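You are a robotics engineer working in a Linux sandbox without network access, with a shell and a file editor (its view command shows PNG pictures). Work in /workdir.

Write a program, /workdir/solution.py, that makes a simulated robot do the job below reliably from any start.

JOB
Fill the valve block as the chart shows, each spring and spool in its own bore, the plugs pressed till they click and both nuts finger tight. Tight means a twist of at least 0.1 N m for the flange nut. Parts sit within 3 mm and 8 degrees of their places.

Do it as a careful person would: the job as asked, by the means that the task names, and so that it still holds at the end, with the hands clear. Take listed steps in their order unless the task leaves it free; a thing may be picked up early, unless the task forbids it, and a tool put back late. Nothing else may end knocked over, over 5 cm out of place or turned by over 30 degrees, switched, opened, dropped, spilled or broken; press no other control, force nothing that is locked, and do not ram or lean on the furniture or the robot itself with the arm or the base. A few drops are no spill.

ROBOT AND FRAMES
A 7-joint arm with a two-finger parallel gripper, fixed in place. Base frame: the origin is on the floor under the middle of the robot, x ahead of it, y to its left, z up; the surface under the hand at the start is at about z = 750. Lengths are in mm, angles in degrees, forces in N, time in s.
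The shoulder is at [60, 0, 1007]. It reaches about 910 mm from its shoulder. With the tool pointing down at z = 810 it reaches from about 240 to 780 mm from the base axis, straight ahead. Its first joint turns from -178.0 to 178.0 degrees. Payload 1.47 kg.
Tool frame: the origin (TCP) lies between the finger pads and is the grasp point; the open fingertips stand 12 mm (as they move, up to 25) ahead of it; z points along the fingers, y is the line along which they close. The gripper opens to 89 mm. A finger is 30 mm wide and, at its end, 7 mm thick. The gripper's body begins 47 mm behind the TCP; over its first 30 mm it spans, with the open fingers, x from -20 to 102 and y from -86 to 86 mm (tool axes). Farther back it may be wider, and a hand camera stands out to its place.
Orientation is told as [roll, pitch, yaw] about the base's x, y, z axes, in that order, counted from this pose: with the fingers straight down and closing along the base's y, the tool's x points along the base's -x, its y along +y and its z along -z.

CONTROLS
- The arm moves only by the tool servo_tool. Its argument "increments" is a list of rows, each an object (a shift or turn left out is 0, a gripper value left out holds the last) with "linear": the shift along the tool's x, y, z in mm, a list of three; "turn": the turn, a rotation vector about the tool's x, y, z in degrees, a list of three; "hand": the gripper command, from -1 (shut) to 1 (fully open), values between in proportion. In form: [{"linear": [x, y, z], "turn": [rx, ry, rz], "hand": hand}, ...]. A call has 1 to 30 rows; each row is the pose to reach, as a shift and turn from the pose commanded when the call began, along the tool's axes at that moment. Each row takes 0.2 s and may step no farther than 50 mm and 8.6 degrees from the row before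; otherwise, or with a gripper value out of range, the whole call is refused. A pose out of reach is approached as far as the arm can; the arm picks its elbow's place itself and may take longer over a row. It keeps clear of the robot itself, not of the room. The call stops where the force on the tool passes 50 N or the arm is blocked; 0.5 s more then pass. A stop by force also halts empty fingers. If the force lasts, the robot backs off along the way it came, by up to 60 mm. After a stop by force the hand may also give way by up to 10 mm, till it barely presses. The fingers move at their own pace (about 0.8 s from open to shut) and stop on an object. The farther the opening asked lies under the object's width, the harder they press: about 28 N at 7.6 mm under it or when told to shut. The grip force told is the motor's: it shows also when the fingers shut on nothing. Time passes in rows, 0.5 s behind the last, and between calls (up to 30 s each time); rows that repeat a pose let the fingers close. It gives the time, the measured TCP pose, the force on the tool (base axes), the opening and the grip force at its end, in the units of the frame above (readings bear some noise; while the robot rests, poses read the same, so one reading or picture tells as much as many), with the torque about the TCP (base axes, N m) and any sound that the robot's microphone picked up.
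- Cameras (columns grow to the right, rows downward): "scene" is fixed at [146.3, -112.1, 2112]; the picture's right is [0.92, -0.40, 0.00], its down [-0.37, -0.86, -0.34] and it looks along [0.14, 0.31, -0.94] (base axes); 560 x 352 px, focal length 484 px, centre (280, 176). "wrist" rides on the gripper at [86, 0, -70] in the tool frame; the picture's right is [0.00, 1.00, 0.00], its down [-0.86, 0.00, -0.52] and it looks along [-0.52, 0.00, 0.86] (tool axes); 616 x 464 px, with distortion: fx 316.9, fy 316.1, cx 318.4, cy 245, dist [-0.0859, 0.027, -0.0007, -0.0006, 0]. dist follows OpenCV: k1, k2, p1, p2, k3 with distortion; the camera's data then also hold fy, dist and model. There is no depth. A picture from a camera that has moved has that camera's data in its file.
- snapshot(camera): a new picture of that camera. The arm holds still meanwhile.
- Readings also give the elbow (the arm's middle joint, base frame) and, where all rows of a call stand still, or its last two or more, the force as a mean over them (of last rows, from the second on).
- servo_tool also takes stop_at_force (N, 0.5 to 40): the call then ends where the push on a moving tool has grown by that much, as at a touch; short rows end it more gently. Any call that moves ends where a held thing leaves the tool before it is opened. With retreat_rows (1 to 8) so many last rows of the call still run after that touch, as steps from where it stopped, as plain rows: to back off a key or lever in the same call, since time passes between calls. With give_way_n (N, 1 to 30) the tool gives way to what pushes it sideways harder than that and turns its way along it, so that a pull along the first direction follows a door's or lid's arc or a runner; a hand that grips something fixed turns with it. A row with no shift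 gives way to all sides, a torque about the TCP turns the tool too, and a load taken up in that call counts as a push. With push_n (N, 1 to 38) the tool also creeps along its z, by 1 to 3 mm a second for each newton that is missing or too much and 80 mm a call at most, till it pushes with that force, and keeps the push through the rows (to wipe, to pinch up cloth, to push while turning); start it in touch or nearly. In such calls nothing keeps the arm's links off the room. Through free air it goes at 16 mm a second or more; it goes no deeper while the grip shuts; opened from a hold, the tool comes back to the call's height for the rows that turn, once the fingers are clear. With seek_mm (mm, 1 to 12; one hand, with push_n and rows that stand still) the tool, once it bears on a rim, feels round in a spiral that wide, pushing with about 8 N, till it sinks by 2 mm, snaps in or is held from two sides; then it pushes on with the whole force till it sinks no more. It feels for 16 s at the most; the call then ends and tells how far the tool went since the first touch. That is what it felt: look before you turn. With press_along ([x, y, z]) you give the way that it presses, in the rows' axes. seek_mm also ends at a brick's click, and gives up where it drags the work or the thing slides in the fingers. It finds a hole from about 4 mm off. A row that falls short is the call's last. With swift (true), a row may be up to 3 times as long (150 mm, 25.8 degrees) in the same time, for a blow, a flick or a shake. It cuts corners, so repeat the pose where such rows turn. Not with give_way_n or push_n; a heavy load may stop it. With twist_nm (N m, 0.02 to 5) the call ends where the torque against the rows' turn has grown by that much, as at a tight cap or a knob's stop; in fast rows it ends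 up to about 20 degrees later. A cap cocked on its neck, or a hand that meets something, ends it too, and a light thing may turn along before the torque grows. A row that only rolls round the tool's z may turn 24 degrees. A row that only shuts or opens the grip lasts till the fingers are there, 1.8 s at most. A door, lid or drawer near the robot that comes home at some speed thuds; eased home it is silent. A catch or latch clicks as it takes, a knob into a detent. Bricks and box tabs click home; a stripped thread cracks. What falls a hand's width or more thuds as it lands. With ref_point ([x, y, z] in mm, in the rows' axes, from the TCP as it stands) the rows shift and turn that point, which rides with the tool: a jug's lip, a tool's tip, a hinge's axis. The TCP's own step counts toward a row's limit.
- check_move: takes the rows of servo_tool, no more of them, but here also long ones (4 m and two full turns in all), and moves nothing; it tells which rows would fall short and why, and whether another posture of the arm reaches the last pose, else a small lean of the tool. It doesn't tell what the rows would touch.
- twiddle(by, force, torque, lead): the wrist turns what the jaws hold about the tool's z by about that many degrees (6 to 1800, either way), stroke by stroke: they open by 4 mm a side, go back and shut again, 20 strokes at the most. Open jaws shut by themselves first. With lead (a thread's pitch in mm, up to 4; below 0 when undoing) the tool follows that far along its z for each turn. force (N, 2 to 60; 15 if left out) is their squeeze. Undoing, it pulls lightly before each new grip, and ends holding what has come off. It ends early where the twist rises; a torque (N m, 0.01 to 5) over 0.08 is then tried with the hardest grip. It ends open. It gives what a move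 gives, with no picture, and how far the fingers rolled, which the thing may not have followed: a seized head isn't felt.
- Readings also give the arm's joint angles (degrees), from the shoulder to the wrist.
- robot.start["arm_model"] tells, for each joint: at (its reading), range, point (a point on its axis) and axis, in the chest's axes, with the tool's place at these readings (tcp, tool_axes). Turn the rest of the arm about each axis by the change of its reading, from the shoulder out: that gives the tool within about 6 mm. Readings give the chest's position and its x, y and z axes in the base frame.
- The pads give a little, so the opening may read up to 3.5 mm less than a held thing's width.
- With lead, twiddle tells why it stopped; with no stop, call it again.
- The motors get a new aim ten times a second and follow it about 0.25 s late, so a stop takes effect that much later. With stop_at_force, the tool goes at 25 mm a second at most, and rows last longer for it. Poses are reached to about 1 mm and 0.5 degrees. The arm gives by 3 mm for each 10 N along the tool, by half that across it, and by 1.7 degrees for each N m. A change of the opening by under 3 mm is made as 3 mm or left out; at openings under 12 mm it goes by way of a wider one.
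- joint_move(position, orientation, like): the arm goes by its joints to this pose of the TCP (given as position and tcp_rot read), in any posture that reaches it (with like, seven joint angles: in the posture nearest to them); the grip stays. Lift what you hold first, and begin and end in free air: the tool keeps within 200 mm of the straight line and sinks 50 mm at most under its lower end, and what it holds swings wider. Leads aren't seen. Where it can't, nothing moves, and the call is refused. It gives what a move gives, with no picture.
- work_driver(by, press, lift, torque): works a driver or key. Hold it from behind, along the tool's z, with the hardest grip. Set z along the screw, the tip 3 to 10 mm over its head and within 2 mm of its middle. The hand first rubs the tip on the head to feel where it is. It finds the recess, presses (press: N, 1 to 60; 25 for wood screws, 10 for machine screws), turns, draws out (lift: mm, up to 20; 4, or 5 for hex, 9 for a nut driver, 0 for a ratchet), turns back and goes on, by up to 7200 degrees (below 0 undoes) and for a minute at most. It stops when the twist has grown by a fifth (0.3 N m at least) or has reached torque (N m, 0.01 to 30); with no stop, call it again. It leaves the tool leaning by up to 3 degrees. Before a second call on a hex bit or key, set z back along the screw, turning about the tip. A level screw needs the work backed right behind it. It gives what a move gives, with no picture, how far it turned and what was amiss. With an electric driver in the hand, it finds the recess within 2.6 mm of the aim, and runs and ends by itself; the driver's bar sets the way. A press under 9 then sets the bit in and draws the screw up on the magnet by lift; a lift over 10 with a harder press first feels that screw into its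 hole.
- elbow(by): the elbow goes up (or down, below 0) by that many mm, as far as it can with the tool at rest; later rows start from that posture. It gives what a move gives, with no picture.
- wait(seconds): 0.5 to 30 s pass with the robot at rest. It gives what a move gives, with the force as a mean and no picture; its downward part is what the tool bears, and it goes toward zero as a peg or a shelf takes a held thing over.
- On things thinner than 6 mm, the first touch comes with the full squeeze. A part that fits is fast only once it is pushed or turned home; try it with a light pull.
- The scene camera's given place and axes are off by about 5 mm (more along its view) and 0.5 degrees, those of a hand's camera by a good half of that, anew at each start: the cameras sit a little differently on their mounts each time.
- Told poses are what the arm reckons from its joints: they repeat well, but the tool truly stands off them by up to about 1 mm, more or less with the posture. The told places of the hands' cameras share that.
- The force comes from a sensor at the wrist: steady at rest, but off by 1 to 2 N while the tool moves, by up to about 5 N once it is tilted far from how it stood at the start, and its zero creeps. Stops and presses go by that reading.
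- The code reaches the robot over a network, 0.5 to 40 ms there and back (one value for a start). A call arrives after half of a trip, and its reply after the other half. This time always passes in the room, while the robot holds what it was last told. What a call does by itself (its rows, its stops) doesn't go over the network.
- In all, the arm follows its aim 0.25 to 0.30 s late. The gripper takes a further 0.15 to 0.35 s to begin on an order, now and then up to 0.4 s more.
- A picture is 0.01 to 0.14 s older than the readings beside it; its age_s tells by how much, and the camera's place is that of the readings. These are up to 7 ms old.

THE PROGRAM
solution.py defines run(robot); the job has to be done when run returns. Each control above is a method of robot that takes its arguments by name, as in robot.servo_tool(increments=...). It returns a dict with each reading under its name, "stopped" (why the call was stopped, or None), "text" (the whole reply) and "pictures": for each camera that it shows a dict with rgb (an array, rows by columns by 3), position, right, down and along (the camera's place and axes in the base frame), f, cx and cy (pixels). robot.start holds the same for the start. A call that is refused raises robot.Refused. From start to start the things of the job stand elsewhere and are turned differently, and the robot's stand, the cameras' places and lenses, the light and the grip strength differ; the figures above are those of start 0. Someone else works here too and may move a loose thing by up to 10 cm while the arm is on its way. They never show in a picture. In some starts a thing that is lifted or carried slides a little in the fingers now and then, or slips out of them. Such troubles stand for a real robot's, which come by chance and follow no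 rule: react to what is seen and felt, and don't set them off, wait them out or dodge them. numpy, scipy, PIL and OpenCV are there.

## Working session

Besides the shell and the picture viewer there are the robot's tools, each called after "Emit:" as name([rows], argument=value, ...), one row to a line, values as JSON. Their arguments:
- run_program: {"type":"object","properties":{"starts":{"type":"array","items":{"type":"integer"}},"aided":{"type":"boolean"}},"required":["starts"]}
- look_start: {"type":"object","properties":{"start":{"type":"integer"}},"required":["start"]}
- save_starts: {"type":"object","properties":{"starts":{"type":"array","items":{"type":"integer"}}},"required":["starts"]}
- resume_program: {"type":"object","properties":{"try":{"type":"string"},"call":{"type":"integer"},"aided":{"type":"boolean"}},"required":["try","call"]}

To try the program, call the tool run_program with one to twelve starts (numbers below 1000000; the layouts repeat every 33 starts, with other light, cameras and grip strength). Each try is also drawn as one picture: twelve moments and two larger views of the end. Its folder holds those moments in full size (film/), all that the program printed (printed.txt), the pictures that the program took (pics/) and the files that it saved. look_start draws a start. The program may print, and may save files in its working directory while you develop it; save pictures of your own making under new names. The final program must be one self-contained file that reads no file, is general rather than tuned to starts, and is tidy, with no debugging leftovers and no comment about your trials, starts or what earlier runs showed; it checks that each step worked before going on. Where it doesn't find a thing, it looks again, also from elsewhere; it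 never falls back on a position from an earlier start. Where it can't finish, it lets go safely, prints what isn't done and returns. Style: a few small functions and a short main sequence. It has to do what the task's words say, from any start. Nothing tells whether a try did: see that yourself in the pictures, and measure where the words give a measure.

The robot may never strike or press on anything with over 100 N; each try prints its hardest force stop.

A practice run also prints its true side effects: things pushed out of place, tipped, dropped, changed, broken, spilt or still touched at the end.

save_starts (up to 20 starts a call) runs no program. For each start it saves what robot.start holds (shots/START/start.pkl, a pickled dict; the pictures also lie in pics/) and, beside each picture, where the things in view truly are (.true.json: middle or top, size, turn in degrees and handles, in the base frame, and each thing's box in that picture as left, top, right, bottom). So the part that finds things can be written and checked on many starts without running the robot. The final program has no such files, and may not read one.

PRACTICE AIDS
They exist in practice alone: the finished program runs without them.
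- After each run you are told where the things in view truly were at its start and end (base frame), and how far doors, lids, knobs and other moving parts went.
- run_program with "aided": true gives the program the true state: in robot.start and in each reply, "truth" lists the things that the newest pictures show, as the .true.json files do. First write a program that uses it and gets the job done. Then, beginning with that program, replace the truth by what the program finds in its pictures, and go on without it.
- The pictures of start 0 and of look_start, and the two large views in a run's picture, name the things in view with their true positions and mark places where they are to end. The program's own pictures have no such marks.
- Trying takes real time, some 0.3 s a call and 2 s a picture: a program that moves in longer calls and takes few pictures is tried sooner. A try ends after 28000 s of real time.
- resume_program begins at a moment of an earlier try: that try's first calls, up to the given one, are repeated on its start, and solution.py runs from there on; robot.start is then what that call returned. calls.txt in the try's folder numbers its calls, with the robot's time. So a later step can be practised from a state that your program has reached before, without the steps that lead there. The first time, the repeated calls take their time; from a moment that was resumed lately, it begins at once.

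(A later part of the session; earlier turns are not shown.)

View /workdir/bores.png

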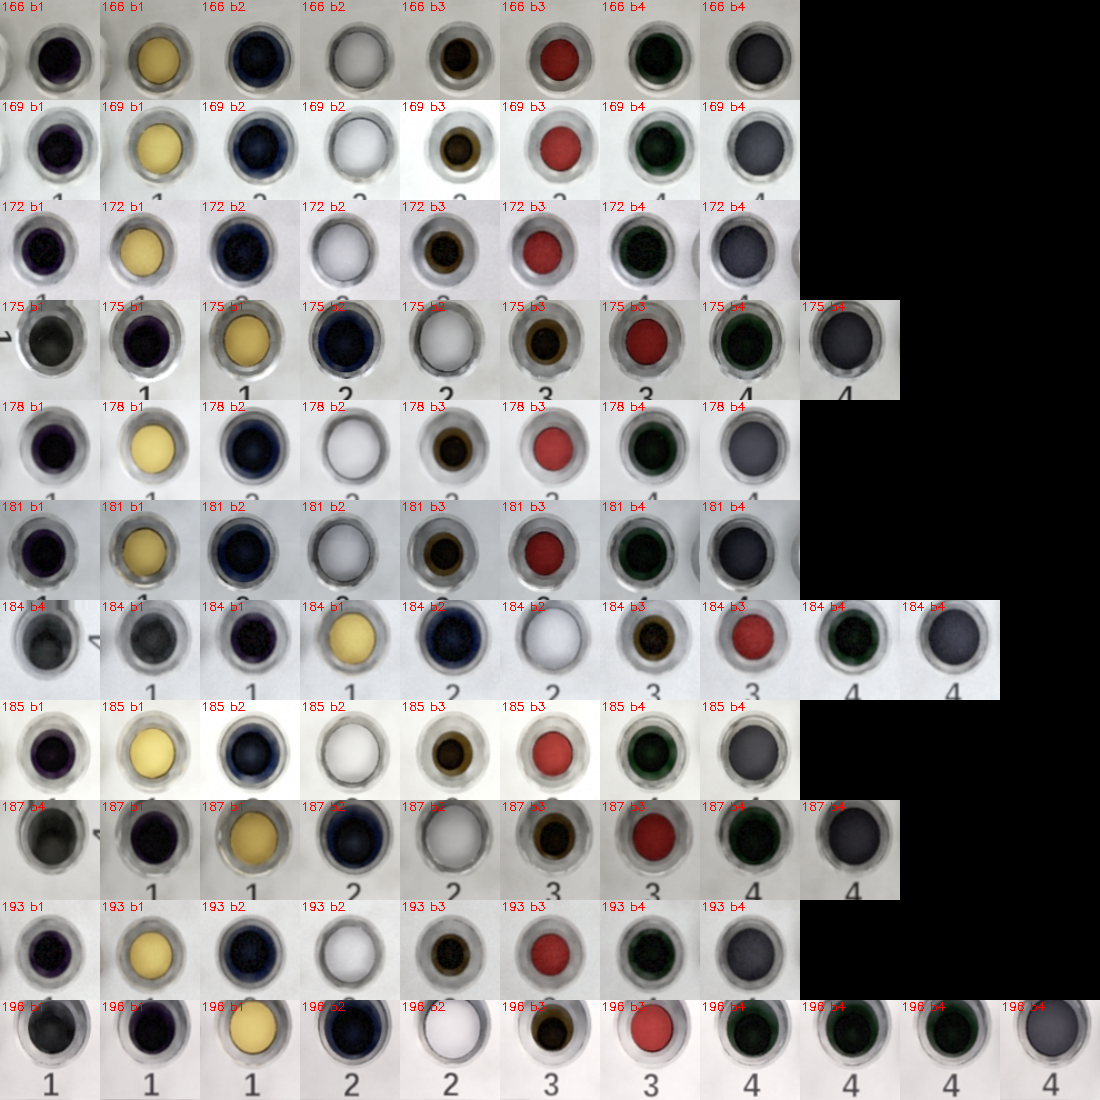

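View /workdir/ends.png

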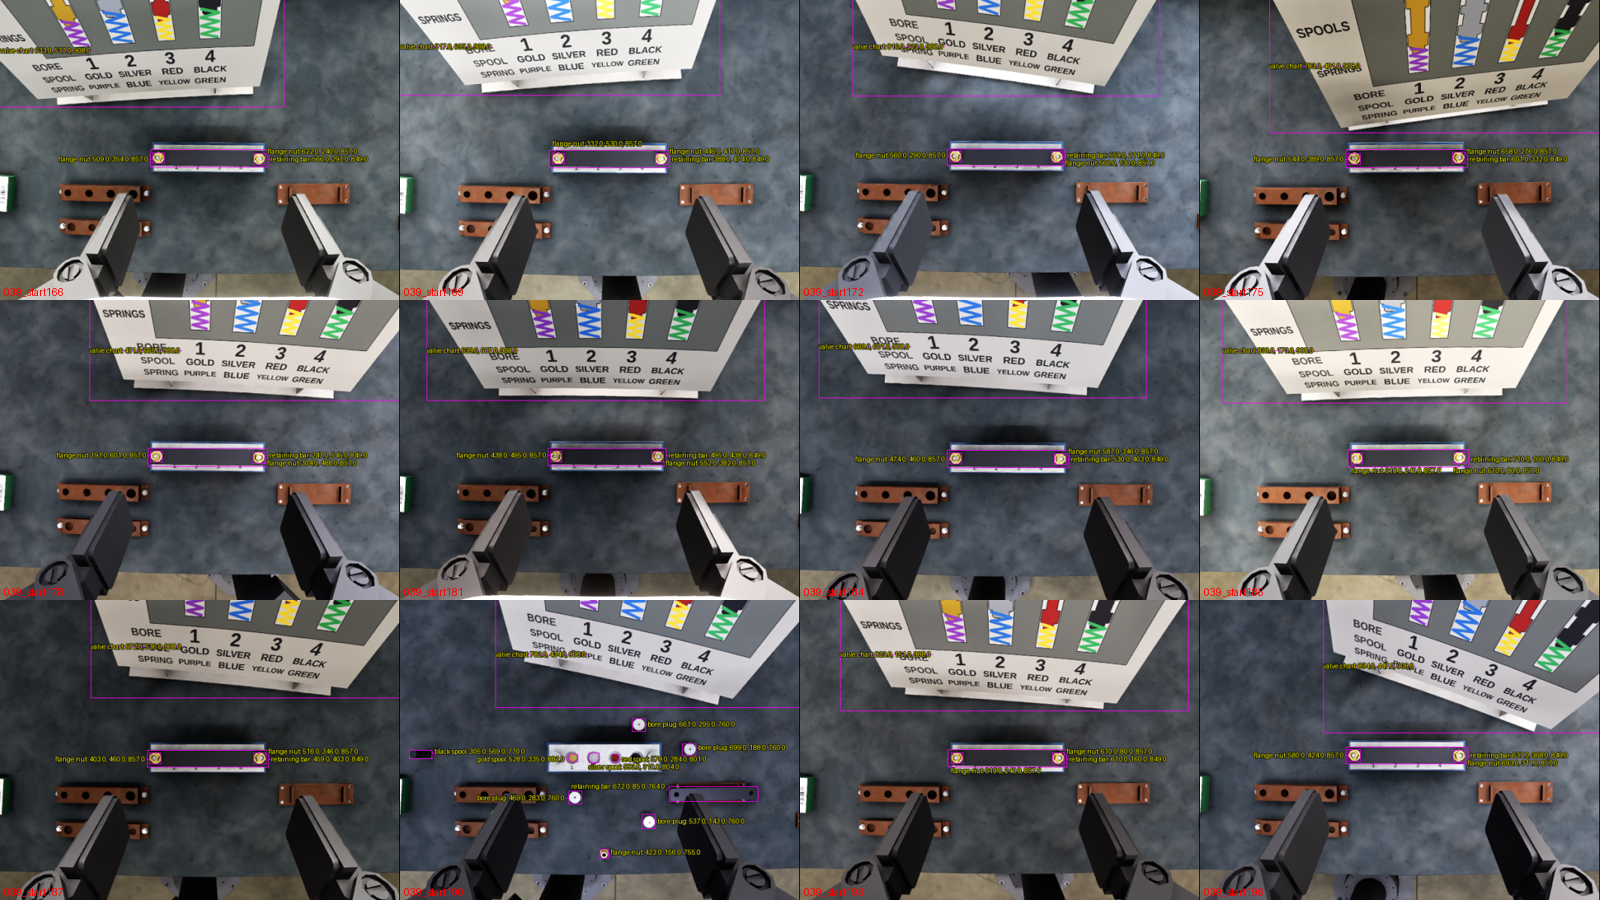

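```bash
cd /workdir && cat src/a_geom.py src/a_hand.py src/a_view.py src/b_block.py src/c_arm.py
```

```text
"""Fills the valve block: springs, spools, plugs, retaining bar and nuts.

Lengths are in mm, angles in degrees, forces in N. Everything is located in the wrist camera's
pictures, by fitting the known shapes of the parts and fixtures to them.
"""
import colorsys
import contextlib
import copy
import itertools
from collections import Counter
from dataclasses import dataclass, replace
from functools import cached_property, lru_cache

import cv2
import numpy as np
from scipy.ndimage import map_coordinates
from scipy.optimize import least_squares, linear_sum_assignment
from scipy.spatial.transform import Rotation

UP = np.array([0.0, 0.0, 1.0])
TABLE_Z = 750.0
TOOL_DOWN = np.diag([-1.0, 1.0, -1.0])
SHOULDER = np.array([60.0, 0.0, 1007.0])
CAMERA_AT = np.array([86.0, 0.0, -70.0])
CAMERA_SLANT = 31.2


class Trouble(Exception):
    """A step that could not be done."""


# ---------------------------------------------------------------- geometry

def unit(v):
    return v / np.linalg.norm(v, axis=-1, keepdims=True)


def turn(vector):
    """The rotation matrix of a rotation vector."""
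    return Rotation.from_rotvec(vector, degrees=True).as_matrix()


def rotvec(matrix):
    return Rotation.from_matrix(matrix).as_rotvec(degrees=True)


def swing(a, b):
    """The shortest rotation vector that turns direction a into direction b."""
    axis = np.cross(a, b)
    size = np.linalg.norm(axis)
    return axis / max(size, 1e-9) * np.degrees(np.arctan2(size, np.dot(a, b)))


def wrap(angle):
    return (angle + 180.0) % 360.0 - 180.0


def heading(angle):
    angle = np.radians(angle)
    return np.stack([np.cos(angle), np.sin(angle), 0.0 * angle], -1)


def bearing(v):
    return np.degrees(np.arctan2(v[1], v[0]))


def grid(*ticks):
    return np.array(list(itertools.product(*ticks)), float)


def ramp(value, low, high):
    return np.clip((value - low) / (high - low), 0.0, 1.0)


def tool_axes(camera_side, lean=0.0):
    """The tool with its camera toward a bearing, the fingers leaning out toward that side."""
    return turn(UP * (camera_side + 180.0)) @ turn([0.0, lean, 0.0]) @ TOOL_DOWN


@dataclass
class Pose:
    at: np.ndarray
    axes: np.ndarray

    def out(self, points):
        return np.asarray(points, float) @ self.axes.T + self.at

    def into(self, points):
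        return (np.asarray(points, float) - self.at) @ self.axes

    def shifted(self, by):
        return Pose(self.at + by, self.axes)

    def turned(self, by):
        return Pose(self.at, turn(by) @ self.axes)


def to_polar(pose):
    """Radius, bearing, height, lean (two numbers) and roll of a tool pose, seen from the shoulder."""
    arm = pose.at - SHOULDER
    axes = turn(-UP * bearing(arm)) @ pose.axes
    lean = swing(-UP, axes[:, 2])
    roll = bearing(turn(-lean) @ axes[:, 0])
    return np.array([np.hypot(*arm[:2]), bearing(arm), pose.at[2], lean[0], lean[1], roll])


def from_polar(q):
    at = SHOULDER * [1, 1, 0] + q[0] * heading(q[1]) + q[2] * UP
    return Pose(at, turn(UP * q[1]) @ turn([q[3], q[4], 0.0]) @ tool_axes(q[5]))


# ---------------------------------------------------------------- the hand's shape

OPEN, EMPTY, SHUT = 88.8, 4.0, 0.5
PLAY = 9.0
PAD_HALF = 15.0
# A finger's stretches, counted back from its tip: from, to, thickness and half width.
FINGER_STEPS = ((0, 8, 7, PAD_HALF), (8, 16, 10, PAD_HALF), (16, 30, 13, PAD_HALF), (30, 46, 19, PAD_HALF),
                (46, 54, 26, PAD_HALF), (54, 62, 38, PAD_HALF), (62, 105, 52, 9.0))
# The gripper's body, the box on its back, the camera and its strut, as ranges along the tool's axes.
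HAND_BOXES = (((-25, 30), (-51, 51), (-77, -46)), ((-31, 34), (-52, 52), (-110, -77)), ((-39, 39), (-54, 54), (-205, -110)),
              ((-59, -30), (-21, 21), (-125, -85)), ((75, 112), (-14, 14), (-103, -66)), ((30, 90), (-7, 7), (-128, -92)))
WRIST_RING = np.vstack([118.0 * heading(np.arange(0.0, 360.0, 10.0)) + UP * z for z in (-205, -250, -290)])


def tip_ahead(gap):
    """How far the fingertips stand ahead of the TCP at this opening."""
    return np.interp(gap, [0, 14, 22, 31, 44, 67, 89], [24.3, 24.8, 24.7, 24.4, 23.2, 19.3, 11.9])


def finger_boxes(gap, closing=0.0):
    """The room of the fingers, while they close by so much, as ranges along the tool's axes."""
    tip, inner = tip_ahead(gap), (gap - closing) / 2
    return [((-half, half), (side * inner, side * (gap / 2 + thick)), (tip - far, tip - near))
            for near, far, thick, half in FINGER_STEPS for side in (-1, 1)]


@lru_cache
def hand_points(gap):
    """Points on the skin of the fingers, the hand and the wrist, in the tool frame."""
    points = [WRIST_RING]
    for box in finger_boxes(gap, PLAY) + list(HAND_BOXES):
        spacing = 4.0 if box[2][1] > -20 else 8.0
        solid = grid(*[np.linspace(a, b, int(abs(b - a) / spacing) + 2) for a, b in box])
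        points.append(solid[np.any((solid == solid.min(0)) | (solid == solid.max(0)), 1)])
    return np.vstack(points)


# ---------------------------------------------------------------- pictures

HUES = {"purple": (282, 30, 0.3), "blue": (224, 14, 0.45), "green": (136, 32, 0.3),
        "yellow": (48, 20, 0.2), "red": (1, 13, 0.45)}


def read(image, pixels):
    return cv2.remap(image, pixels.astype(np.float32), None, cv2.INTER_LINEAR)


class View:
    """A picture with its camera and, for the wrist's, the tool's pose and opening."""

    def __init__(self, picture, tool=None, gap=None):
        self.rgb, self.tool, self.gap = np.ascontiguousarray(picture["rgb"]), tool, gap
        self.camera = Pose(np.array(picture["position"], float),
                           np.array([picture["right"], picture["down"], picture["along"]], float).T)
        self.lens = np.array([[picture["f"], 0.0, picture["cx"]],
                              [0.0, picture.get("fy", picture["f"]), picture["cy"]], [0.0, 0.0, 1.0]])
        self.dist = np.array(picture.get("dist", np.zeros(5)), float)

    def remounted(self, error):
        """This view with its camera shifted and turned in its own axes, and then raised."""
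        view = copy.copy(self)
        view.camera = Pose(self.camera.out(error[:3]) + error[6] * UP, self.camera.axes @ turn(error[3:6]))
        return view

    def pixels(self, points):
        q = self.camera.into(points)
        depth = np.maximum(q[..., 2], 1e-3)
        x, y = np.clip(q[..., 0] / depth, -3, 3), np.clip(q[..., 1] / depth, -3, 3)
        k1, k2, p1, p2, k3 = self.dist
        r2 = x * x + y * y
        gain = 1 + r2 * (k1 + r2 * (k2 + r2 * k3))
        u = x * gain + 2 * p1 * x * y + p2 * (r2 + 2 * x * x)
        v = y * gain + 2 * p2 * x * y + p1 * (r2 + 2 * y * y)
        return np.stack([self.lens[0, 0] * u + self.lens[0, 2], self.lens[1, 1] * v + self.lens[1, 2]], -1)

    def sample(self, image, points):
        """An image of this view's size, read where a table of points appears."""
        return read(image, self.pixels(points))

    def mask(self, solids):
        """The pixels that convex solids, each given by its corners, cover."""
        mask = np.zeros(self.rgb.shape[:2], np.uint8)
        for corners in solids:
            cv2.fillConvexPoly(mask, cv2.convexHull((self.pixels(corners) * 8).astype(np.int32)), 1, shift=3)
        return mask

    @cached_property
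    def clear(self):
        """One where the fingers don't hide the room, else zero."""
        fingers = self.mask([self.tool.out(grid(*box)) for box in finger_boxes(self.gap)])
        return 1 - cv2.dilate(fingers, np.ones((3, 3))).astype(np.float32)

    @cached_property
    def edges(self):
        """Each pixel's edge as a vector at twice its angle, about one long whatever its contrast."""
        smooth = cv2.GaussianBlur(self.rgb.astype(np.float32), (0, 0), 0.8)
        dy, dx = np.gradient(smooth, axis=(0, 1))
        xx, yy, xy = (dx * dx).sum(2), (dy * dy).sum(2), (dx * dy).sum(2)
        level = 2.5 * cv2.GaussianBlur(xx + yy, (0, 0), 2.0) + 4.0 * np.median(xx + yy)
        return np.dstack([xx - yy, 2 * xy]) * (self.clear / level)[..., None]

    @cached_property
    def colours(self):
        """How much each pixel looks like each of the parts' colours, from zero to one."""
        smooth = cv2.GaussianBlur(self.rgb, (0, 0), 0.8)
        hue, purity, light = cv2.split(cv2.cvtColor(smooth.astype(np.float32), cv2.COLOR_RGB2HSV))
        around = cv2.medianBlur(smooth.max(2), 81) + 1.0
        maps = {name: ramp(abs(wrap(hue - middle)), spread, 0.6 * spread) * ramp(purity, least, least + 0.2)
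                * ramp(light, 20, 40) for name, (middle, spread, least) in HUES.items()}
        maps["white"] = ramp(purity, 0.25, 0.15) * ramp(light / np.minimum(around, 165.0), 1.15, 1.5)
        maps["vivid"] = ramp(purity, 0.38, 0.48) * ramp(light, 30, 50)
        # Blackened steel is no darker than the bench, but a little more violet.
        violet = np.log(cv2.GaussianBlur(smooth.astype(np.float32), (0, 0), 1.2) + 8.0) @ [0.5, -1.0, 0.5]
        bench = np.median(violet[(self.clear > 0) & (purity < 0.4) & (light <= np.median(light) + 20)])
        maps["black"] = ramp(violet - bench, 0.025, 0.055) * ramp(purity, 0.42, 0.3) * ramp(light, 230, 190)
        return {name: (image * self.clear).astype(np.float32) for name, image in maps.items()}


def plane(frame, xs, ys, z=0.0):
    """A grid of points in a frame, rows along its y."""
    x, y = np.meshgrid(xs, ys)
    return frame.out(np.stack([x, y, np.full_like(x, z, float)], -1))


def match_pattern(image, pattern, angles):
    """The best score of a pattern in an image, with its angle and its middle's column and row."""
    grain = np.random.default_rng(0).normal(0, 6, image.shape).astype(np.float32)
    best = (-1.0, 0.0, None)
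    for angle in angles:
        spin = cv2.getRotationMatrix2D((image.shape[1] / 2, image.shape[0] / 2), angle, 1.0)
        spun = cv2.warpAffine(image.astype(np.float32), spin, image.shape[::-1]) + grain
        _, score, _, corner = cv2.minMaxLoc(cv2.matchTemplate(spun, pattern, cv2.TM_CCOEFF_NORMED))
        if score > best[0]:
            middle = np.add(corner, (np.array(pattern.shape[::-1]) - 1) / 2)
            best = (score, angle, cv2.invertAffineTransform(spin) @ [*middle, 1.0])
    return best


# ---------------------------------------------------------------- the valve block

BLOCK_HALF = np.array([92.3, 22.4])
BLOCK_HEIGHT = 84.0
BORE_X = (-54.0, -18.0, 18.0, 54.0)
BORE_MOUTH = 10.2
STUD_X = (-80.0, 80.0)
PILLAR_HEIGHT, STUD_HEIGHT = 12.0, 25.0


def spot_block(view):
    """The rough frame of the block's top, x along the bores and y away from the robot, or None."""
    ticks = np.arange(-900.0, 900.0, 2.0)
    level = Pose(UP * (TABLE_Z + BLOCK_HEIGHT), np.eye(3))
    grey = view.sample(cv2.blur(view.rgb.min(2), (2, 2)), plane(level, ticks, ticks))
    x, y = np.meshgrid(np.arange(-100, 101, 2.0), np.arange(-28, 29, 2.0))
    face = (abs(x) < BLOCK_HALF[0]) & (abs(y) < BLOCK_HALF[1])
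    holes = np.min([np.hypot(x - b, y) for b in BORE_X], 0) < BORE_MOUTH
    pattern = cv2.blur((face & ~holes).astype(np.float32), (3, 3))
    score, angle, middle = match_pattern(grey, pattern, np.arange(0.0, 180.0, 3.0))
    if score < 0.72:
        return None
    block = Pose(level.out([*(ticks[0] + 2.0 * middle), 0.0]), turn(UP * angle))
    return block if block.axes[:, 1] @ (block.at - SHOULDER) > 0 else block.turned(UP * 180.0)


def block_outline():
    """Points on the edges of the top face and of the bores, with normals toward the dark side."""
    edges = [((x, s * BLOCK_HALF[1], 0), (0, s, 0)) for x in range(-88, 89, 4) for s in (-1, 1)]
    edges += [((s * BLOCK_HALF[0], y, 0), (s, 0, 0)) for y in (-20, -18, -16, 16, 18, 20) for s in (-1, 1)]
    edges += [((x, 0, 0) + BORE_MOUTH * heading(a), -heading(a)) for x in BORE_X for a in range(0, 360, 15)]
    return np.array(edges, float).transpose(1, 0, 2)


def find_edges(view, points, normals, reach):
    """Where the picture darkens most across level edges: pixels, normals and which of them count."""
    grey = cv2.GaussianBlur(view.rgb.astype(np.float32).mean(2), (0, 0), 0.7)
    at = view.pixels(points)
    along = unit(view.pixels(points + 0.1 * np.cross(normals, UP)) - at)
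    across = view.pixels(points + 0.1 * normals) - at
    across = unit(across - along * np.sum(across * along, 1, keepdims=True))
    steps = np.arange(-reach, reach + 0.1, 0.2)
    probe = at[:, None] + steps[:, None] * across[:, None]
    fall = -np.gradient(map_coordinates(grey, [probe[..., 1], probe[..., 0]], mode="nearest"), 0.2, axis=1)
    peak = fall.argmax(1)
    good = (fall.max(1) > 10.0) & (peak > 0) & (peak < len(steps) - 1)
    good &= view.sample(view.clear, points[None])[0] > 0.99
    return at + steps[peak, None] * across, across, good


def fit_block(views, block, free_mount=False, reaches=(8, 4, 2, 2)):
    """Refines the block's frame, and the camera's mounting error; also gives the share of edges that fit."""
    points, normals = block_outline()
    firmness = np.array([0.1, 0.1, 0.1, 1.0, 1.0, 1.0, 0.1]) * (1 if free_mount else 1000)

    def frame(x):
        return Pose(block.at + [x[0], x[1], 0.0], turn(UP * x[2]) @ block.axes)

    def misfit(x):
        model = frame(x).out(points + x[3] * normals)
        errors = [np.sum((view.remounted(x[4:]).pixels(model) - at) * across, 1)[good]
                  for view, (at, across, good) in zip(views, edges)]
        return np.concatenate(errors + [x[3:4], x[4:] * firmness])

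    x = np.zeros(11)
    for reach in reaches:
        edges = [find_edges(view.remounted(x[4:]), frame(x).out(points), normals @ frame(x).axes.T, reach)
                 for view in views]
        x = least_squares(misfit, x, loss="soft_l1", f_scale=0.3).x
    return frame(x), x[4:], np.sum(abs(misfit(x)[:-8]) < 1.0) / (len(points) * len(views))


# ---------------------------------------------------------------- the arm

FULL_STRETCH = 645.0
HOME_RADIUS, HOME_HEIGHT = 360.0, 1100.0


def stretch(at, axes):
    """How far the wrist centre is from the shoulder at these TCP places; endless where the arm is in its own way."""
    flange = at - 247.0 * axes[:, 2] - SHOULDER
    along = flange @ axes[:, 2]
    aside = np.sqrt(np.maximum(np.sum(flange ** 2, -1) - along ** 2, 0.0))
    cramped = (np.linalg.norm(flange[..., :2], axis=-1) < 150.0) | (np.linalg.norm(flange, axis=-1) < 240.0)
    return np.where(cramped, np.inf, np.hypot(along, aside - 76.0))


def roll_share(pose):
    """How much of the last joint's range a pose may use up."""
    q = to_polar(pose)
    return (abs(q[5]) + 0.7 * abs(q[3])) / 168.0


def can_reach(pose):
    return stretch(pose.at, pose.axes) < FULL_STRETCH and roll_share(pose) < 1.0


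def drawn_in(pose):
    """The pose, moved toward the shoulder if it is out of reach."""
    while FULL_STRETCH < stretch(pose.at, pose.axes) < np.inf:
        pose = pose.shifted(-heading(bearing(pose.at - SHOULDER)))
    return pose


class Arm:
    """The robot, moved by absolute tool poses."""

    def __init__(self, robot):
        self.robot = robot
        self.mount_error, self.height_error, self.clicks = np.zeros(7), 0.0, 0
        self.note(robot.start)

    @property
    def pose(self):
        spin = Rotation.from_euler("xyz", self.reading["tcp_rot"], degrees=True).as_matrix()
        return Pose(self.reading["position"] - self.height_error * UP, spin @ TOOL_DOWN)

    @property
    def gap(self):
        return self.reading["finger_gap"]

    def call(self, control, **arguments):
        try:
            reading = getattr(self.robot, control)(**arguments)
        except self.robot.Refused as refusal:
            raise Trouble(f"a move was refused ({refusal})") from refusal
        self.clicks += ("snap" in str(reading.get("heard"))) - ("pop" in str(reading.get("heard")))
        return reading

    def rows(self, poses):
        rows, last = [], np.zeros(3)
        for pose in poses:
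            spin = rotvec(self.aim.axes.T @ pose.axes)
            last = spin - 360.0 * unit(spin) if np.linalg.norm(spin - last) > 180.0 else spin
            rows.append({"linear": self.aim.into(pose.at).tolist(), "turn": last.tolist()})
        return rows

    def note(self, reading):
        """Takes over the reply of a call after which only the readings tell where the tool is."""
        self.reading = reading
        self.aim, self.doubt = self.pose, 1.0
        return reading

    def follow(self, poses, gap=None, **options):
        """Runs through the poses, one to a row. Tells whether it got to the last."""
        for first in range(0, len(poses), 20):
            rows = self.rows(poses[first:first + 20])
            if gap is not None:
                rows = [dict(row, hand=float(np.clip(2 * gap / OPEN - 1, -1, 1))) for row in rows]
            reading = self.call("servo_tool", increments=rows, **options)
            if reading["stopped"] or "out of reach" in reading["text"]:
                self.note(reading)
                return False
            self.reading, goal = reading, poses[first + len(rows) - 1]
            self.doubt += 0.005 + (0.003 * np.linalg.norm(goal.at - self.aim.at)) ** 2
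            trust = self.doubt / (self.doubt + 0.1)
            self.doubt *= 1.0 - trust
            twist = rotvec(self.pose.axes @ goal.axes.T)
            twist *= 1.0 if np.linalg.norm(twist) > 0.7 else 0.3
            self.aim = Pose(goal.at + trust * (self.pose.at - goal.at), turn(twist) @ goal.axes)
        return True

    def can_follow(self, poses):
        some = poses[::-(len(poses) // 30 + 1)][::-1]
        return "every row is in reach" in self.call("check_move", increments=self.rows(some))["text"]

    @property
    def contorted(self):
        return abs(self.reading["joint angles"][2]) > 75.0 or abs(self.reading["joint angles"][4]) > 120.0

    def raise_elbow(self):
        """Keeps the elbow from creeping sideways, as it does over many turns of the hand."""
        swivel = np.prod(np.sin(np.radians(self.reading["joint angles"][1:3])))
        if abs(swivel) > 0.2 and not self.contorted:
            self.note(self.call("elbow", by=300))

    def unwind(self, roll):
        """Goes by the joints to the plain posture at home, from high up near it, by the first way that is granted."""
        angle = self.polar()[1]
        for rise, turned in grid((0.0, 60.0), (roll, 0.0, 90.0, -90.0)):
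            home = from_polar([HOME_RADIUS, angle, HOME_HEIGHT + rise, 0.0, 0.0, turned])
            spin = Rotation.from_matrix(home.axes @ TOOL_DOWN).as_euler("xyz", degrees=True)
            if np.linalg.norm(self.aim.at - home.at) < 120.0:
                with contextlib.suppress(Trouble):
                    self.note(self.call("joint_move", position=home.at.tolist(), orientation=spin.tolist(),
                                        like=[angle, -20.0, 0.0, 110.0, 0.0, 90.0, -turned]))
                    return

    def polar(self):
        """The aim's polar numbers, the roll counted the way that the last joint is wound."""
        q = to_polar(self.aim)
        wound = self.reading["joint angles"][6]
        if abs(q[5]) > 110.0 and q[5] * wound > 0:
            q[5] -= 360.0 * np.sign(q[5])
        return q

    def grip(self, gap):
        self.follow([self.aim] * 4, gap=gap)

    def press(self, force, roll=0.0, **options):
        """Pushes straight down on what the tool touches, while it rolls by so much about its own axis."""
        rows = [{"turn": [0.0, 0.0, roll * min(row / 6, 1.0)]} for row in range(1, 16)]
        down = (-UP @ self.aim.axes).tolist()
        self.note(self.call("servo_tool", increments=rows, push_n=force, press_along=down, **options))

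    def look(self):
        self.reading = self.call("wait", seconds=0.5)
        picture = self.call("snapshot", camera="wrist")["pictures"]["wrist"]
        return View(picture, self.pose, self.gap).remounted(self.mount_error)

    def look_from(self, pose):
        """A picture from a pose that is reached through free air."""
        self.raise_elbow()
        self.follow(arc(self.polar(), to_polar(pose)))
        return self.look()


def arc(start, end, per_row=1):
    """Tool poses, so many to a row, that go round the shoulder between two sets of polar numbers."""
    change = end - start
    length = np.linalg.norm(change[:3] * [1.0, np.radians(max(start[0], end[0])), 1.0])
    spin = abs(change[1] + change[5]) + np.linalg.norm(change[3:5]) + abs(change[1]) * 0.5
    count = (int(max(length / 40.0, spin / 8.0)) + 1) * per_row
    return [drawn_in(from_polar(start + change * t)) for t in np.arange(1, count + 1) / count]


def camera_pose(target, distance, camera_side, slant=0.0):
    """The tool pose whose camera sees the target from this far, slanting in from its side."""
    axes = tool_axes(camera_side, CAMERA_SLANT - slant)
    along = turn([0.0, -CAMERA_SLANT, 0.0]) @ UP
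    return Pose(target - axes @ (CAMERA_AT + distance * along), axes)
```

```bash
cd /workdir && cat src/d_parts.py src/e_bench.py src/f_find.py
```

```text
# ---------------------------------------------------------------- the parts

RING = heading(np.arange(0.0, 360.0, 15.0))


@dataclass(frozen=True)
class Round:
    """A kind of turned part: the length and diameter of each step, from its lower end up."""
    name: str
    colour: str
    steps: tuple
    hole: float = 0.0

    @cached_property
    def sections(self):
        """Each step's lower end, upper end and radius, counted from the part's middle."""
        lengths, diameters = np.array(self.steps, float).T
        ends = np.cumsum(lengths) - lengths.sum() / 2
        return np.c_[ends - lengths, ends, diameters / 2]

    @property
    def length(self):
        return 2 * self.sections[-1, 1]

    @property
    def width(self):
        """The diameter by which it is held."""
        return self.steps[-1][1]

    @cached_property
    def solids(self):
        return [np.vstack([r * RING + low * UP, r * RING + high * UP]) for low, high, r in self.sections]

    def contains(self, points):
        radius = np.interp(points[..., 2], self.sections[:, :2].ravel(), self.sections[:, 2].repeat(2), 0, 0)
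        return np.hypot(points[..., 0], points[..., 1]) < radius - 0.1

    def edges(self, eye):
        """Points on its rims and flanks as an eye sees them, and the piece of edge that each stands for."""
        side, around = unit(np.cross(UP, eye + 1e-6)), np.cross(UP, RING) * 2 * np.pi / len(RING)
        rims = [(z, r) for low, high, r in self.sections for z in (low, high)]
        rims += [(z, self.hole / 2) for z in (-self.length / 2, self.length / 2) if self.hole]
        points, pieces = [r * RING + z * UP for z, r in rims], [r * around for z, r in rims]
        for (low, high, r), sign in itertools.product(self.sections, (-1, 1)):
            ticks = np.linspace(low, high, 2 * int((high - low) / 2.5) + 3)[1::2]
            points.append(sign * r * side + np.outer(ticks, UP))
            pieces.append(np.tile(UP * (high - low) / len(ticks), (len(ticks), 1)))
        return np.vstack(points), np.vstack(pieces)


@dataclass(frozen=True)
class Slab:
    """A kind of square part: its length counts upward, its span along its x, and it is held by its width."""
    name: str
    colour: str
    length: float
    width: float
    span: float
    hole: float = 0.0

    @cached_property
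    def sections(self):
        return np.array([[-self.length, self.length, self.width]]) / 2

    @cached_property
    def solids(self):
        return [grid(np.linspace(-0.5, 0.5, 25), (-0.5, 0.5), (-0.5, 0.5)) * [self.span, self.width, self.length]]

    def contains(self, points):
        return np.all(abs(points) < self.solids[0].max(0) - 0.1, -1)

    def edges(self, eye):
        edges = [((x, y, 0), (4, 0, 0)) for x in range(-88, 89, 8) for y in (-self.width / 2, self.width / 2)]
        edges += [((x, y, 0), (0, 6, 0)) for x in (-self.span / 2, self.span / 2) for y in range(-6, 7, 3)]
        edges += [((x, 0, 0) + self.hole / 2 * way, np.cross(UP, way) * 3) for x in STUD_X for way in RING]
        points, pieces = np.array(edges, float).transpose(1, 0, 2)
        return points + UP * self.length / 2 * np.sign(eye[2]), pieces


def spring(colour, diameter, length):
    return Round(colour + " spring", colour, ((length, diameter),), diameter - 3.0)


def spool(name, colour, diameter, lengths):
    """A spool from the lengths of its nose and then of its lands and grooves in turn."""
    return Round(name + " spool", colour, tuple(zip(lengths, itertools.cycle((diameter - 5.0, diameter)))))


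# What the chart shows for bores 1 to 4.
SPRINGS = (spring("purple", 13.6, 22), spring("blue", 16.8, 26), spring("yellow", 12.0, 20), spring("green", 15.2, 24))
SPOOLS = (spool("gold", "yellow", 14.4, (5, 8.5, 16.5, 13)), spool("silver", "white", 17.6, (5, 6, 8, 4.7, 4.3, 11)),
          spool("red", "red", 12.8, (5, 9, 17.4, 13.6)), spool("black", "black", 16.0, (5, 6.5, 8.5, 4.7, 4.8, 11.5)))
PLUG = Round("bore plug", "white", ((8, 20), (12, 24)), 4.5)
NUT = Round("flange nut", "yellow", ((2, 17), (9, 13.6)), 7.5)
BAR = Slab("retaining bar", "black", 5.0, 26.0, 188.0, 11.0)
PARTS = (*SPRINGS, *SPOOLS, *[PLUG] * len(BORE_X), BAR, *[NUT] * len(STUD_X))


@dataclass(eq=False)
class Part:
    """A part somewhere, its pose's z toward the end that belongs on top."""
    kind: object
    pose: Pose
    score: float = 0.0

    @property
    def axis(self):
        return self.pose.axes[:, 2]

    @property
    def solids(self):
        return [self.pose.out(solid) for solid in self.kind.solids]

    @property
    def points(self):
        return np.vstack(self.solids)

    def shifted(self, by):
        return Part(self.kind, self.pose.shifted(by))

    def outline(self, eye):
        """Its edges that an eye sees: points, pieces of edge and, on the silhouette, short steps inward."""
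        eye = self.pose.into(eye)
        points, pieces = self.kind.edges(eye)
        sight = np.geomspace(0.3, 45.0, 14)[:, None] * unit(eye - points)[:, None]
        seen = ~self.kind.contains(points[:, None] + sight).any(1)
        points, pieces, sight = points[seen], pieces[seen], np.hstack([sight[seen], -sight[seen]])
        across = max(1.2, np.linalg.norm(eye) / 140.0) * unit(np.cross(pieces, eye - points))
        left, right = (self.kind.contains((points + s * across)[:, None] + sight).any(1) for s in (1, -1))
        inward = across * (1.0 * left - right)[:, None]
        return self.pose.out(points), pieces @ self.pose.axes.T, inward @ self.pose.axes.T


# ---------------------------------------------------------------- the bench as a map of heights

# The station's boxes and its neighbours' charts in the block's frame: middle, half size and height.
FIXTURES = [(0, 0, 118, 31, 6), (0, 0, *BLOCK_HALF, BLOCK_HEIGHT), (0, 0, 98, 16, 38),
            (-220, -75, 100, 16, 4), (-220, -75, 84, 16, 20), (-220, -150, 100, 16, 4), (-220, -150, 84, 16, 10),
            (225, -75, 80, 22.5, 3), (165, -75, 3, 18, 12), (285, -75, 3, 18, 12),
            (-640, 360, 85, 120, 320), (630, 290, 85, 190, 320)]
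# Its bolt heads, pillars and studs: middle, radius and height.
POSTS = ([(x, y, 6, 11) for x in (-106, 106) for y in (-21, 21)] + [(x, 0, 5, 32) for x in (-98, 98)]
         + [(x, y, 5, 8) for x in (-312, -128) for y in (-75, -150)]
         + [(x, 0, 11, BLOCK_HEIGHT + PILLAR_HEIGHT) for x in STUD_X]
         + [(x, 0, 4, BLOCK_HEIGHT + STUD_HEIGHT) for x in STUD_X])
BENCH_FRONT, STATION_HALF = -250.0, 445.0
MAP_X, MAP_Y = np.arange(-700.0, 700.0), np.arange(-320.0, 480.0)


def disc(radius):
    return cv2.getStructuringElement(cv2.MORPH_ELLIPSE, (2 * radius + 1, 2 * radius + 1))


class Relief:
    """The height of the highest thing over each square millimetre round the block."""

    def __init__(self, block, heights=None):
        self.block = block
        self.heights = np.full((len(MAP_Y), len(MAP_X)), TABLE_Z, np.float32) if heights is None else heights

    def cells(self, points):
        return np.rint(self.block.into(points)[..., :2] - [MAP_X[0], MAP_Y[0]]).astype(np.int32)

    def under(self, points):
        cells = self.cells(points)
        return self.heights[cells[..., 1].clip(0, len(MAP_Y) - 1), cells[..., 0].clip(0, len(MAP_X) - 1)]

    def headroom(self, points):
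        return np.min(points[..., 2] - self.under(points), -1)

    def plus(self, solids):
        """This relief with convex solids added, each given by its corners."""
        heights = self.heights.copy()
        for corners in solids:
            top = cv2.fillConvexPoly(np.zeros_like(heights), cv2.convexHull(self.cells(corners)), corners[:, 2].max())
            np.maximum(heights, top, out=heights)
        return Relief(self.block, heights)

    @lru_cache(8)
    def widened(self, by):
        return Relief(self.block, cv2.dilate(self.heights, disc(by)))

    def hides(self, points, eye):
        sight = points[:, None] + np.geomspace(6.0, 120.0, 14)[:, None] * unit(eye - points)[:, None]
        return self.headroom(sight) < -2.0


def station_relief(block):
    foot = block.shifted(UP * (TABLE_Z - block.at[2]))
    boxes = [grid((x - dx, x + dx), (y - dy, y + dy), [h]) for x, y, dx, dy, h in FIXTURES]
    posts = [r * RING + [x, y, h] for x, y, r, h in POSTS]
    return Relief(block).plus([foot.out(corners) for corners in boxes + posts])


def mosaic(views, block, images, height):
    """The least that any view's image shows over each cell of the map, at a height over the bench."""
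    points = plane(block, MAP_X[::2], MAP_Y[::2], height - BLOCK_HEIGHT)
    layers = [np.where(view.sample(view.clear, points) > 0.99, view.sample(image, points), np.inf)
              for view, image in zip(views, images)]
    return np.nan_to_num(np.min(layers, 0), posinf=0.0).astype(np.float32)


def chart_solids(views, block):
    """The chart's stand and leaning board, found by the bright strip along its front."""
    bright = mosaic(views, block, [cv2.morphologyEx(v.rgb.min(2), cv2.MORPH_CLOSE, disc(6)) for v in views], 3.0)
    x, y = np.meshgrid(np.arange(-240, 241, 2.0), np.arange(-30, 31, 2.0))
    strip = ((abs(x) < 210) & (y > 0)).astype(np.float32)
    score, angle, middle = match_pattern(bright, strip, np.arange(-40.0, 40.0))
    if score < 0.7:
        raise Trouble("the chart's stand was not found")
    front = Pose(block.out([*(2.0 * middle + [MAP_X[0], MAP_Y[0]]), -BLOCK_HEIGHT]), block.axes @ turn(UP * angle))
    return [front.out(grid((-213, 213), (y - 3, 200), [min(62 + 1.73 * y, 318)])) for y in range(0, 156, 5)]


def clutter_solids(views, known):
    """Generous prisms round whatever else stands on the bench and is wider than a part."""
    odd = [cv2.morphologyEx(v.colours["vivid"] + v.colours["white"], cv2.MORPH_CLOSE, disc(3)) for v in views]
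    spots = cv2.resize(mosaic(views, known.block, odd, 12.0), known.heights.shape[::-1]) > 0.4
    spots &= (known.widened(10).heights == TABLE_Z) & (MAP_Y > BENCH_FRONT + 15)[:, None]
    spots = cv2.morphologyEx(spots.astype(np.uint8), cv2.MORPH_OPEN, np.ones((27, 27)))
    lines = cv2.findContours(cv2.dilate(spots, disc(5)), cv2.RETR_EXTERNAL, cv2.CHAIN_APPROX_SIMPLE)[0]
    corners = [line[:, 0] + [MAP_X[0], MAP_Y[0]] for line in lines]
    return [known.block.out(np.c_[xy, np.full(len(xy), 45.0 - BLOCK_HEIGHT)]) for xy in corners]


# ---------------------------------------------------------------- finding parts

LIKELY, SURE = 0.33, 0.55
UPRIGHT, TOPPLED, LEANING = (0,), (90, 180), (25, 55, 125, 155)


def fit_scores(part, views, relief, shifts):
    """How well the part's edges and colour agree with the pictures, for each of some shifts of the part."""
    edges, colour, edge_length, rim_length = np.zeros(len(shifts)), np.zeros(len(shifts)), 40.0, 25.0
    faint = part.kind in SPOOLS and part.kind.colour == "black"
    for view in views:
        points, pieces, inward = part.outline(view.camera.at)
        seen = view.sample(view.clear, points[None])[0] * ~relief.hides(points, view.camera.at) > 0.5
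        if not seen.any():
            continue
        points, pieces, inward = points[seen], pieces[seen], inward[seen]
        dx, dy = (view.pixels(points + pieces / 2) - view.pixels(points - pieces / 2)).T
        step = view.pixels(points + inward * (2.0 if faint else 1.0)) - view.pixels(points)
        length = np.hypot(dx, dy) + 1e-6
        pixels, image = view.pixels(points + shifts[:, None]), view.colours[part.kind.colour]
        edges += np.einsum("nkc,kc->n", read(view.edges, pixels), np.c_[dy * dy - dx * dx, -2 * dx * dy] / length[:, None])
        colour += ((read(image, pixels + step) - read(image, pixels - step)) * read(view.clear, pixels - step)) @ length
        edge_length, rim_length = edge_length + length.sum(), rim_length + length @ inward.any(1)
    return edges / edge_length + (0.7 if faint else 0.5) * colour / rim_length


def best_shift(part, views, relief, shifts):
    scores = fit_scores(part, views, relief, shifts)
    return Part(part.kind, part.pose.shifted(shifts[scores.argmax()]), scores.max())


def best(parts):
    return max(parts, key=lambda part: part.score)


def refine(part, views, relief, steps=(1.2, 0.6, 0.3)):
    """Moves the part, and turns it unless it is round and upright, till its outline fits best."""
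    for step in steps:
        near = grid(*[(-step, 0.0, step)] * 3)
        part = best_shift(part, views, relief, grid(*[step * np.arange(-2, 3)] * 3))
        if part.kind is BAR or abs(part.axis[2]) < 0.99:
            angle = step * (0.5 if part.kind is BAR else 3.0)
            for way in [UP] if part.kind is BAR else [UP, unit(np.cross(UP, part.axis))]:
                part = best(best_shift(Part(part.kind, part.pose.turned(way * angle * n)), views, relief, near)
                            for n in range(-2, 3))
    return part


def resting(kind, at, axes, relief):
    """A part set down at a place on what is under most of it."""
    part = Part(kind, Pose(at, axes))
    under = np.median(relief.under(at + np.outer(np.linspace(-0.3, 0.3, 7) * kind.length, part.axis)))
    return Part(kind, part.pose.shifted(UP * (under - part.points[:, 2].min())))


def nudged(part, views, relief):
    """The part at the same height, where the pictures show it."""
    for step in (0.6, 0.15):
        part = best_shift(part, views, relief, grid(*[step * np.arange(-4, 5)] * 2, [0.0]))
    return part


def settled(part, views, relief):
    """The part standing or lying flat on what bears it, unless the pictures clearly show otherwise."""
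    level = unit(part.axis * (UP if abs(part.axis[2]) > 0.7 else 1 - UP))
    flat = resting(part.kind, part.pose.at, turn(swing(part.axis, level)) @ part.pose.axes, relief)
    part = part.shifted(UP * max(TABLE_Z - part.points[:, 2].min(), 0.0))
    flat, part = nudged(flat, views, relief), nudged(part, views, relief)
    return flat if flat.score > part.score - 0.12 else part


def postures(kind, pitches):
    """A part's axes when it is tipped from upright by these angles, to any side."""
    pitches = [pitch for pitch in pitches if pitch <= 90 or kind not in SPRINGS]
    return [turn(UP * yaw) @ turn([0.0, pitch, 0.0]) for pitch in pitches
            for yaw in np.arange(0.0, 360.0, 15.0 if pitch == 90 else 30.0 if pitch % 180 else 360.0)]


def nearest_views(views, at, count=4):
    seeing = [view for view in views if view.sample(view.clear, at[None, None])[0, 0] > 0.5]
    return sorted(seeing, key=lambda view: np.linalg.norm(view.camera.at - at))[:count]


def doubted(part, relief):
    """The part with its score lowered if it seems afloat or sunk in something, leans, or is far from the station."""
    points, (x, y, _) = part.points, relief.block.into(part.pose.at)
    afloat = min(abs(points[:, 2].min() - relief.under(points)).min(), abs(relief.headroom(points)), 8.0)
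    sunk = ramp(np.mean(relief.under(points) > points[:, 2] + 4.0), 0.3, 0.9)
    leaning = 0.3 < abs(part.axis[2]) < 0.97
    return replace(part, score=part.score - 0.004 * afloat ** 2 - sunk - 0.1 * leaning
                   - 0.25 * (abs(x) > STATION_HALF) - (y < BENCH_FRONT))


def fit_part(kind, at, views, relief, pitches):
    """The best fit of a kind of part near a place, tipped by about one of these angles."""
    views = nearest_views(views, at)
    shifts = grid(*[np.linspace(-12.0, 12.0, 13)] * 2, [0.0])
    fits = [best_shift(resting(kind, at, axes, relief), views, relief, shifts) for axes in postures(kind, pitches)]
    fits.sort(key=lambda fit: -fit.score)
    return best(doubted(refine(fit, views, relief, (1.2, 0.6)), relief) for fit in fits[:3])


def colour_spots(kind, views, relief, height):
    """The places at a height over the bench where the views agree most on a small spot of the kind's colour."""
    points = plane(relief.block, MAP_X[::2], MAP_Y[::2], height - BLOCK_HEIGHT)
    body = relief.block.out(grid((-94, 94), (-24, 24), (-BLOCK_HEIGHT, 6)))
    total, weight = 0.0, 0.3
    for view in views:
        clear = view.clear * (1 - view.mask([body]))
        total, weight = total + view.sample(view.colours[kind.colour] * clear, points), weight + view.sample(clear, points)
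    spots = cv2.GaussianBlur(total / weight, (0, 0), 2.0) - cv2.GaussianBlur(total / weight, (0, 0), 8.0)
    spots *= (relief.heights[::2, ::2] < TABLE_Z + 40) & (MAP_Y[::2] > BENCH_FRONT)[:, None] & (abs(MAP_X[::2]) < 560)
    peaks = (spots == cv2.dilate(spots, disc(5))) & (spots > 0.04)
    return points[peaks][np.argsort(-spots[peaks])[:10]]


def overlap(a, b):
    """Whether two parts would be in each other's way, seen from above."""
    hulls = [cv2.convexHull((p.points + 2.0 * unit(p.pose.at - p.points))[:, :2].astype(np.float32)) for p in (a, b)]
    return cv2.intersectConvexConvex(*hulls)[0] > 0


def assign(fits, wanted, known):
    """One fit for as many wanted kinds as possible, each at a place of its own, with the best scores in all."""
    sites = []
    for fit in sorted(fits, key=lambda part: -part.score):
        if fit.score > LIKELY and not any(overlap(fit, part) for part in known):
            site = next((site for site in sites if overlap(fit, site[0])), None)
            sites.append([fit]) if site is None else site.append(fit)
    table = [[next((fit for fit in site if fit.kind is kind), None) for site in sites] for kind in wanted]
    gains = [[fit.score - LIKELY if fit else 0.0 for fit in row] for row in table]
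    return [table[i][j] for i, j in zip(*linear_sum_assignment(gains, maximize=True)) if table[i][j]]


def lacking(wanted, parts):
    return list((Counter(wanted) - Counter(part.kind for part in parts)).elements())


def find_parts(wanted, views, relief, known, earlier):
    """Those of the wanted round parts that the views show, where they were earlier or elsewhere beside known things."""
    fits, sure = [], []
    for pitches in (UPRIGHT, TOPPLED, LEANING):
        for kind in dict.fromkeys(lacking(wanted, sure)):
            height = {UPRIGHT: kind.length - 2, TOPPLED: kind.width / 2, LEANING: 15.0}[pitches]
            spots = [*colour_spots(kind, views, relief, height), *(part.pose.at for part in earlier if part.kind is kind)]
            fits += [fit_part(kind, at, views, relief, pitches) for at in spots
                     if all(np.linalg.norm((at - part.pose.at)[:2]) > 12.0 for part in known + sure)]
        found = assign(fits, wanted, known)
        sure = [part for part in found if part.score > SURE]
    return found


def find_on_block(kind, views, relief):
    """The best fit of a kind of part anywhere on the block's top."""
    spots = relief.block.out(grid(np.arange(-84.0, 85.0, 21.0), (-10.0, 10.0), [0.0]))
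    return best(fit_part(kind, at, views, relief, pitches) for at in spots for pitches in (UPRIGHT, TOPPLED))


def fit_bar(views, relief, height):
    """The best fit of the bar to the longest strip of its colour at about a height over the bench."""
    x, y = np.meshgrid(np.arange(-104, 105, 2.0), np.arange(-22, 23, 2.0))
    strip = ((abs(x) < BAR.span / 2) & (abs(y) < BAR.width / 2)).astype(np.float32)
    image = mosaic(views, relief.block, [view.colours[BAR.colour] for view in views], height + BAR.length / 2)
    _, angle, middle = match_pattern(np.pad(200 * image, ((150, 150), (0, 0))), strip, np.arange(0.0, 180.0, 3.0))
    at = relief.block.out([*(2.0 * (middle - [0, 150]) + [MAP_X[0], MAP_Y[0]]), height - BLOCK_HEIGHT])
    bar = Part(BAR, Pose(at, relief.block.axes @ turn(UP * angle)))
    return refine(bar, nearest_views(views, at), relief, (2.0, 1.2, 0.6))


def find_bar(views, relief):
    """The bar, on its stand, on the bench or on the block, or None."""
    fits = (fit_bar(views, relief, height) for height in (14.5, 2.5, BLOCK_HEIGHT + 15.0))
    return next((bar for bar in fits if bar.score > SURE), None)
```

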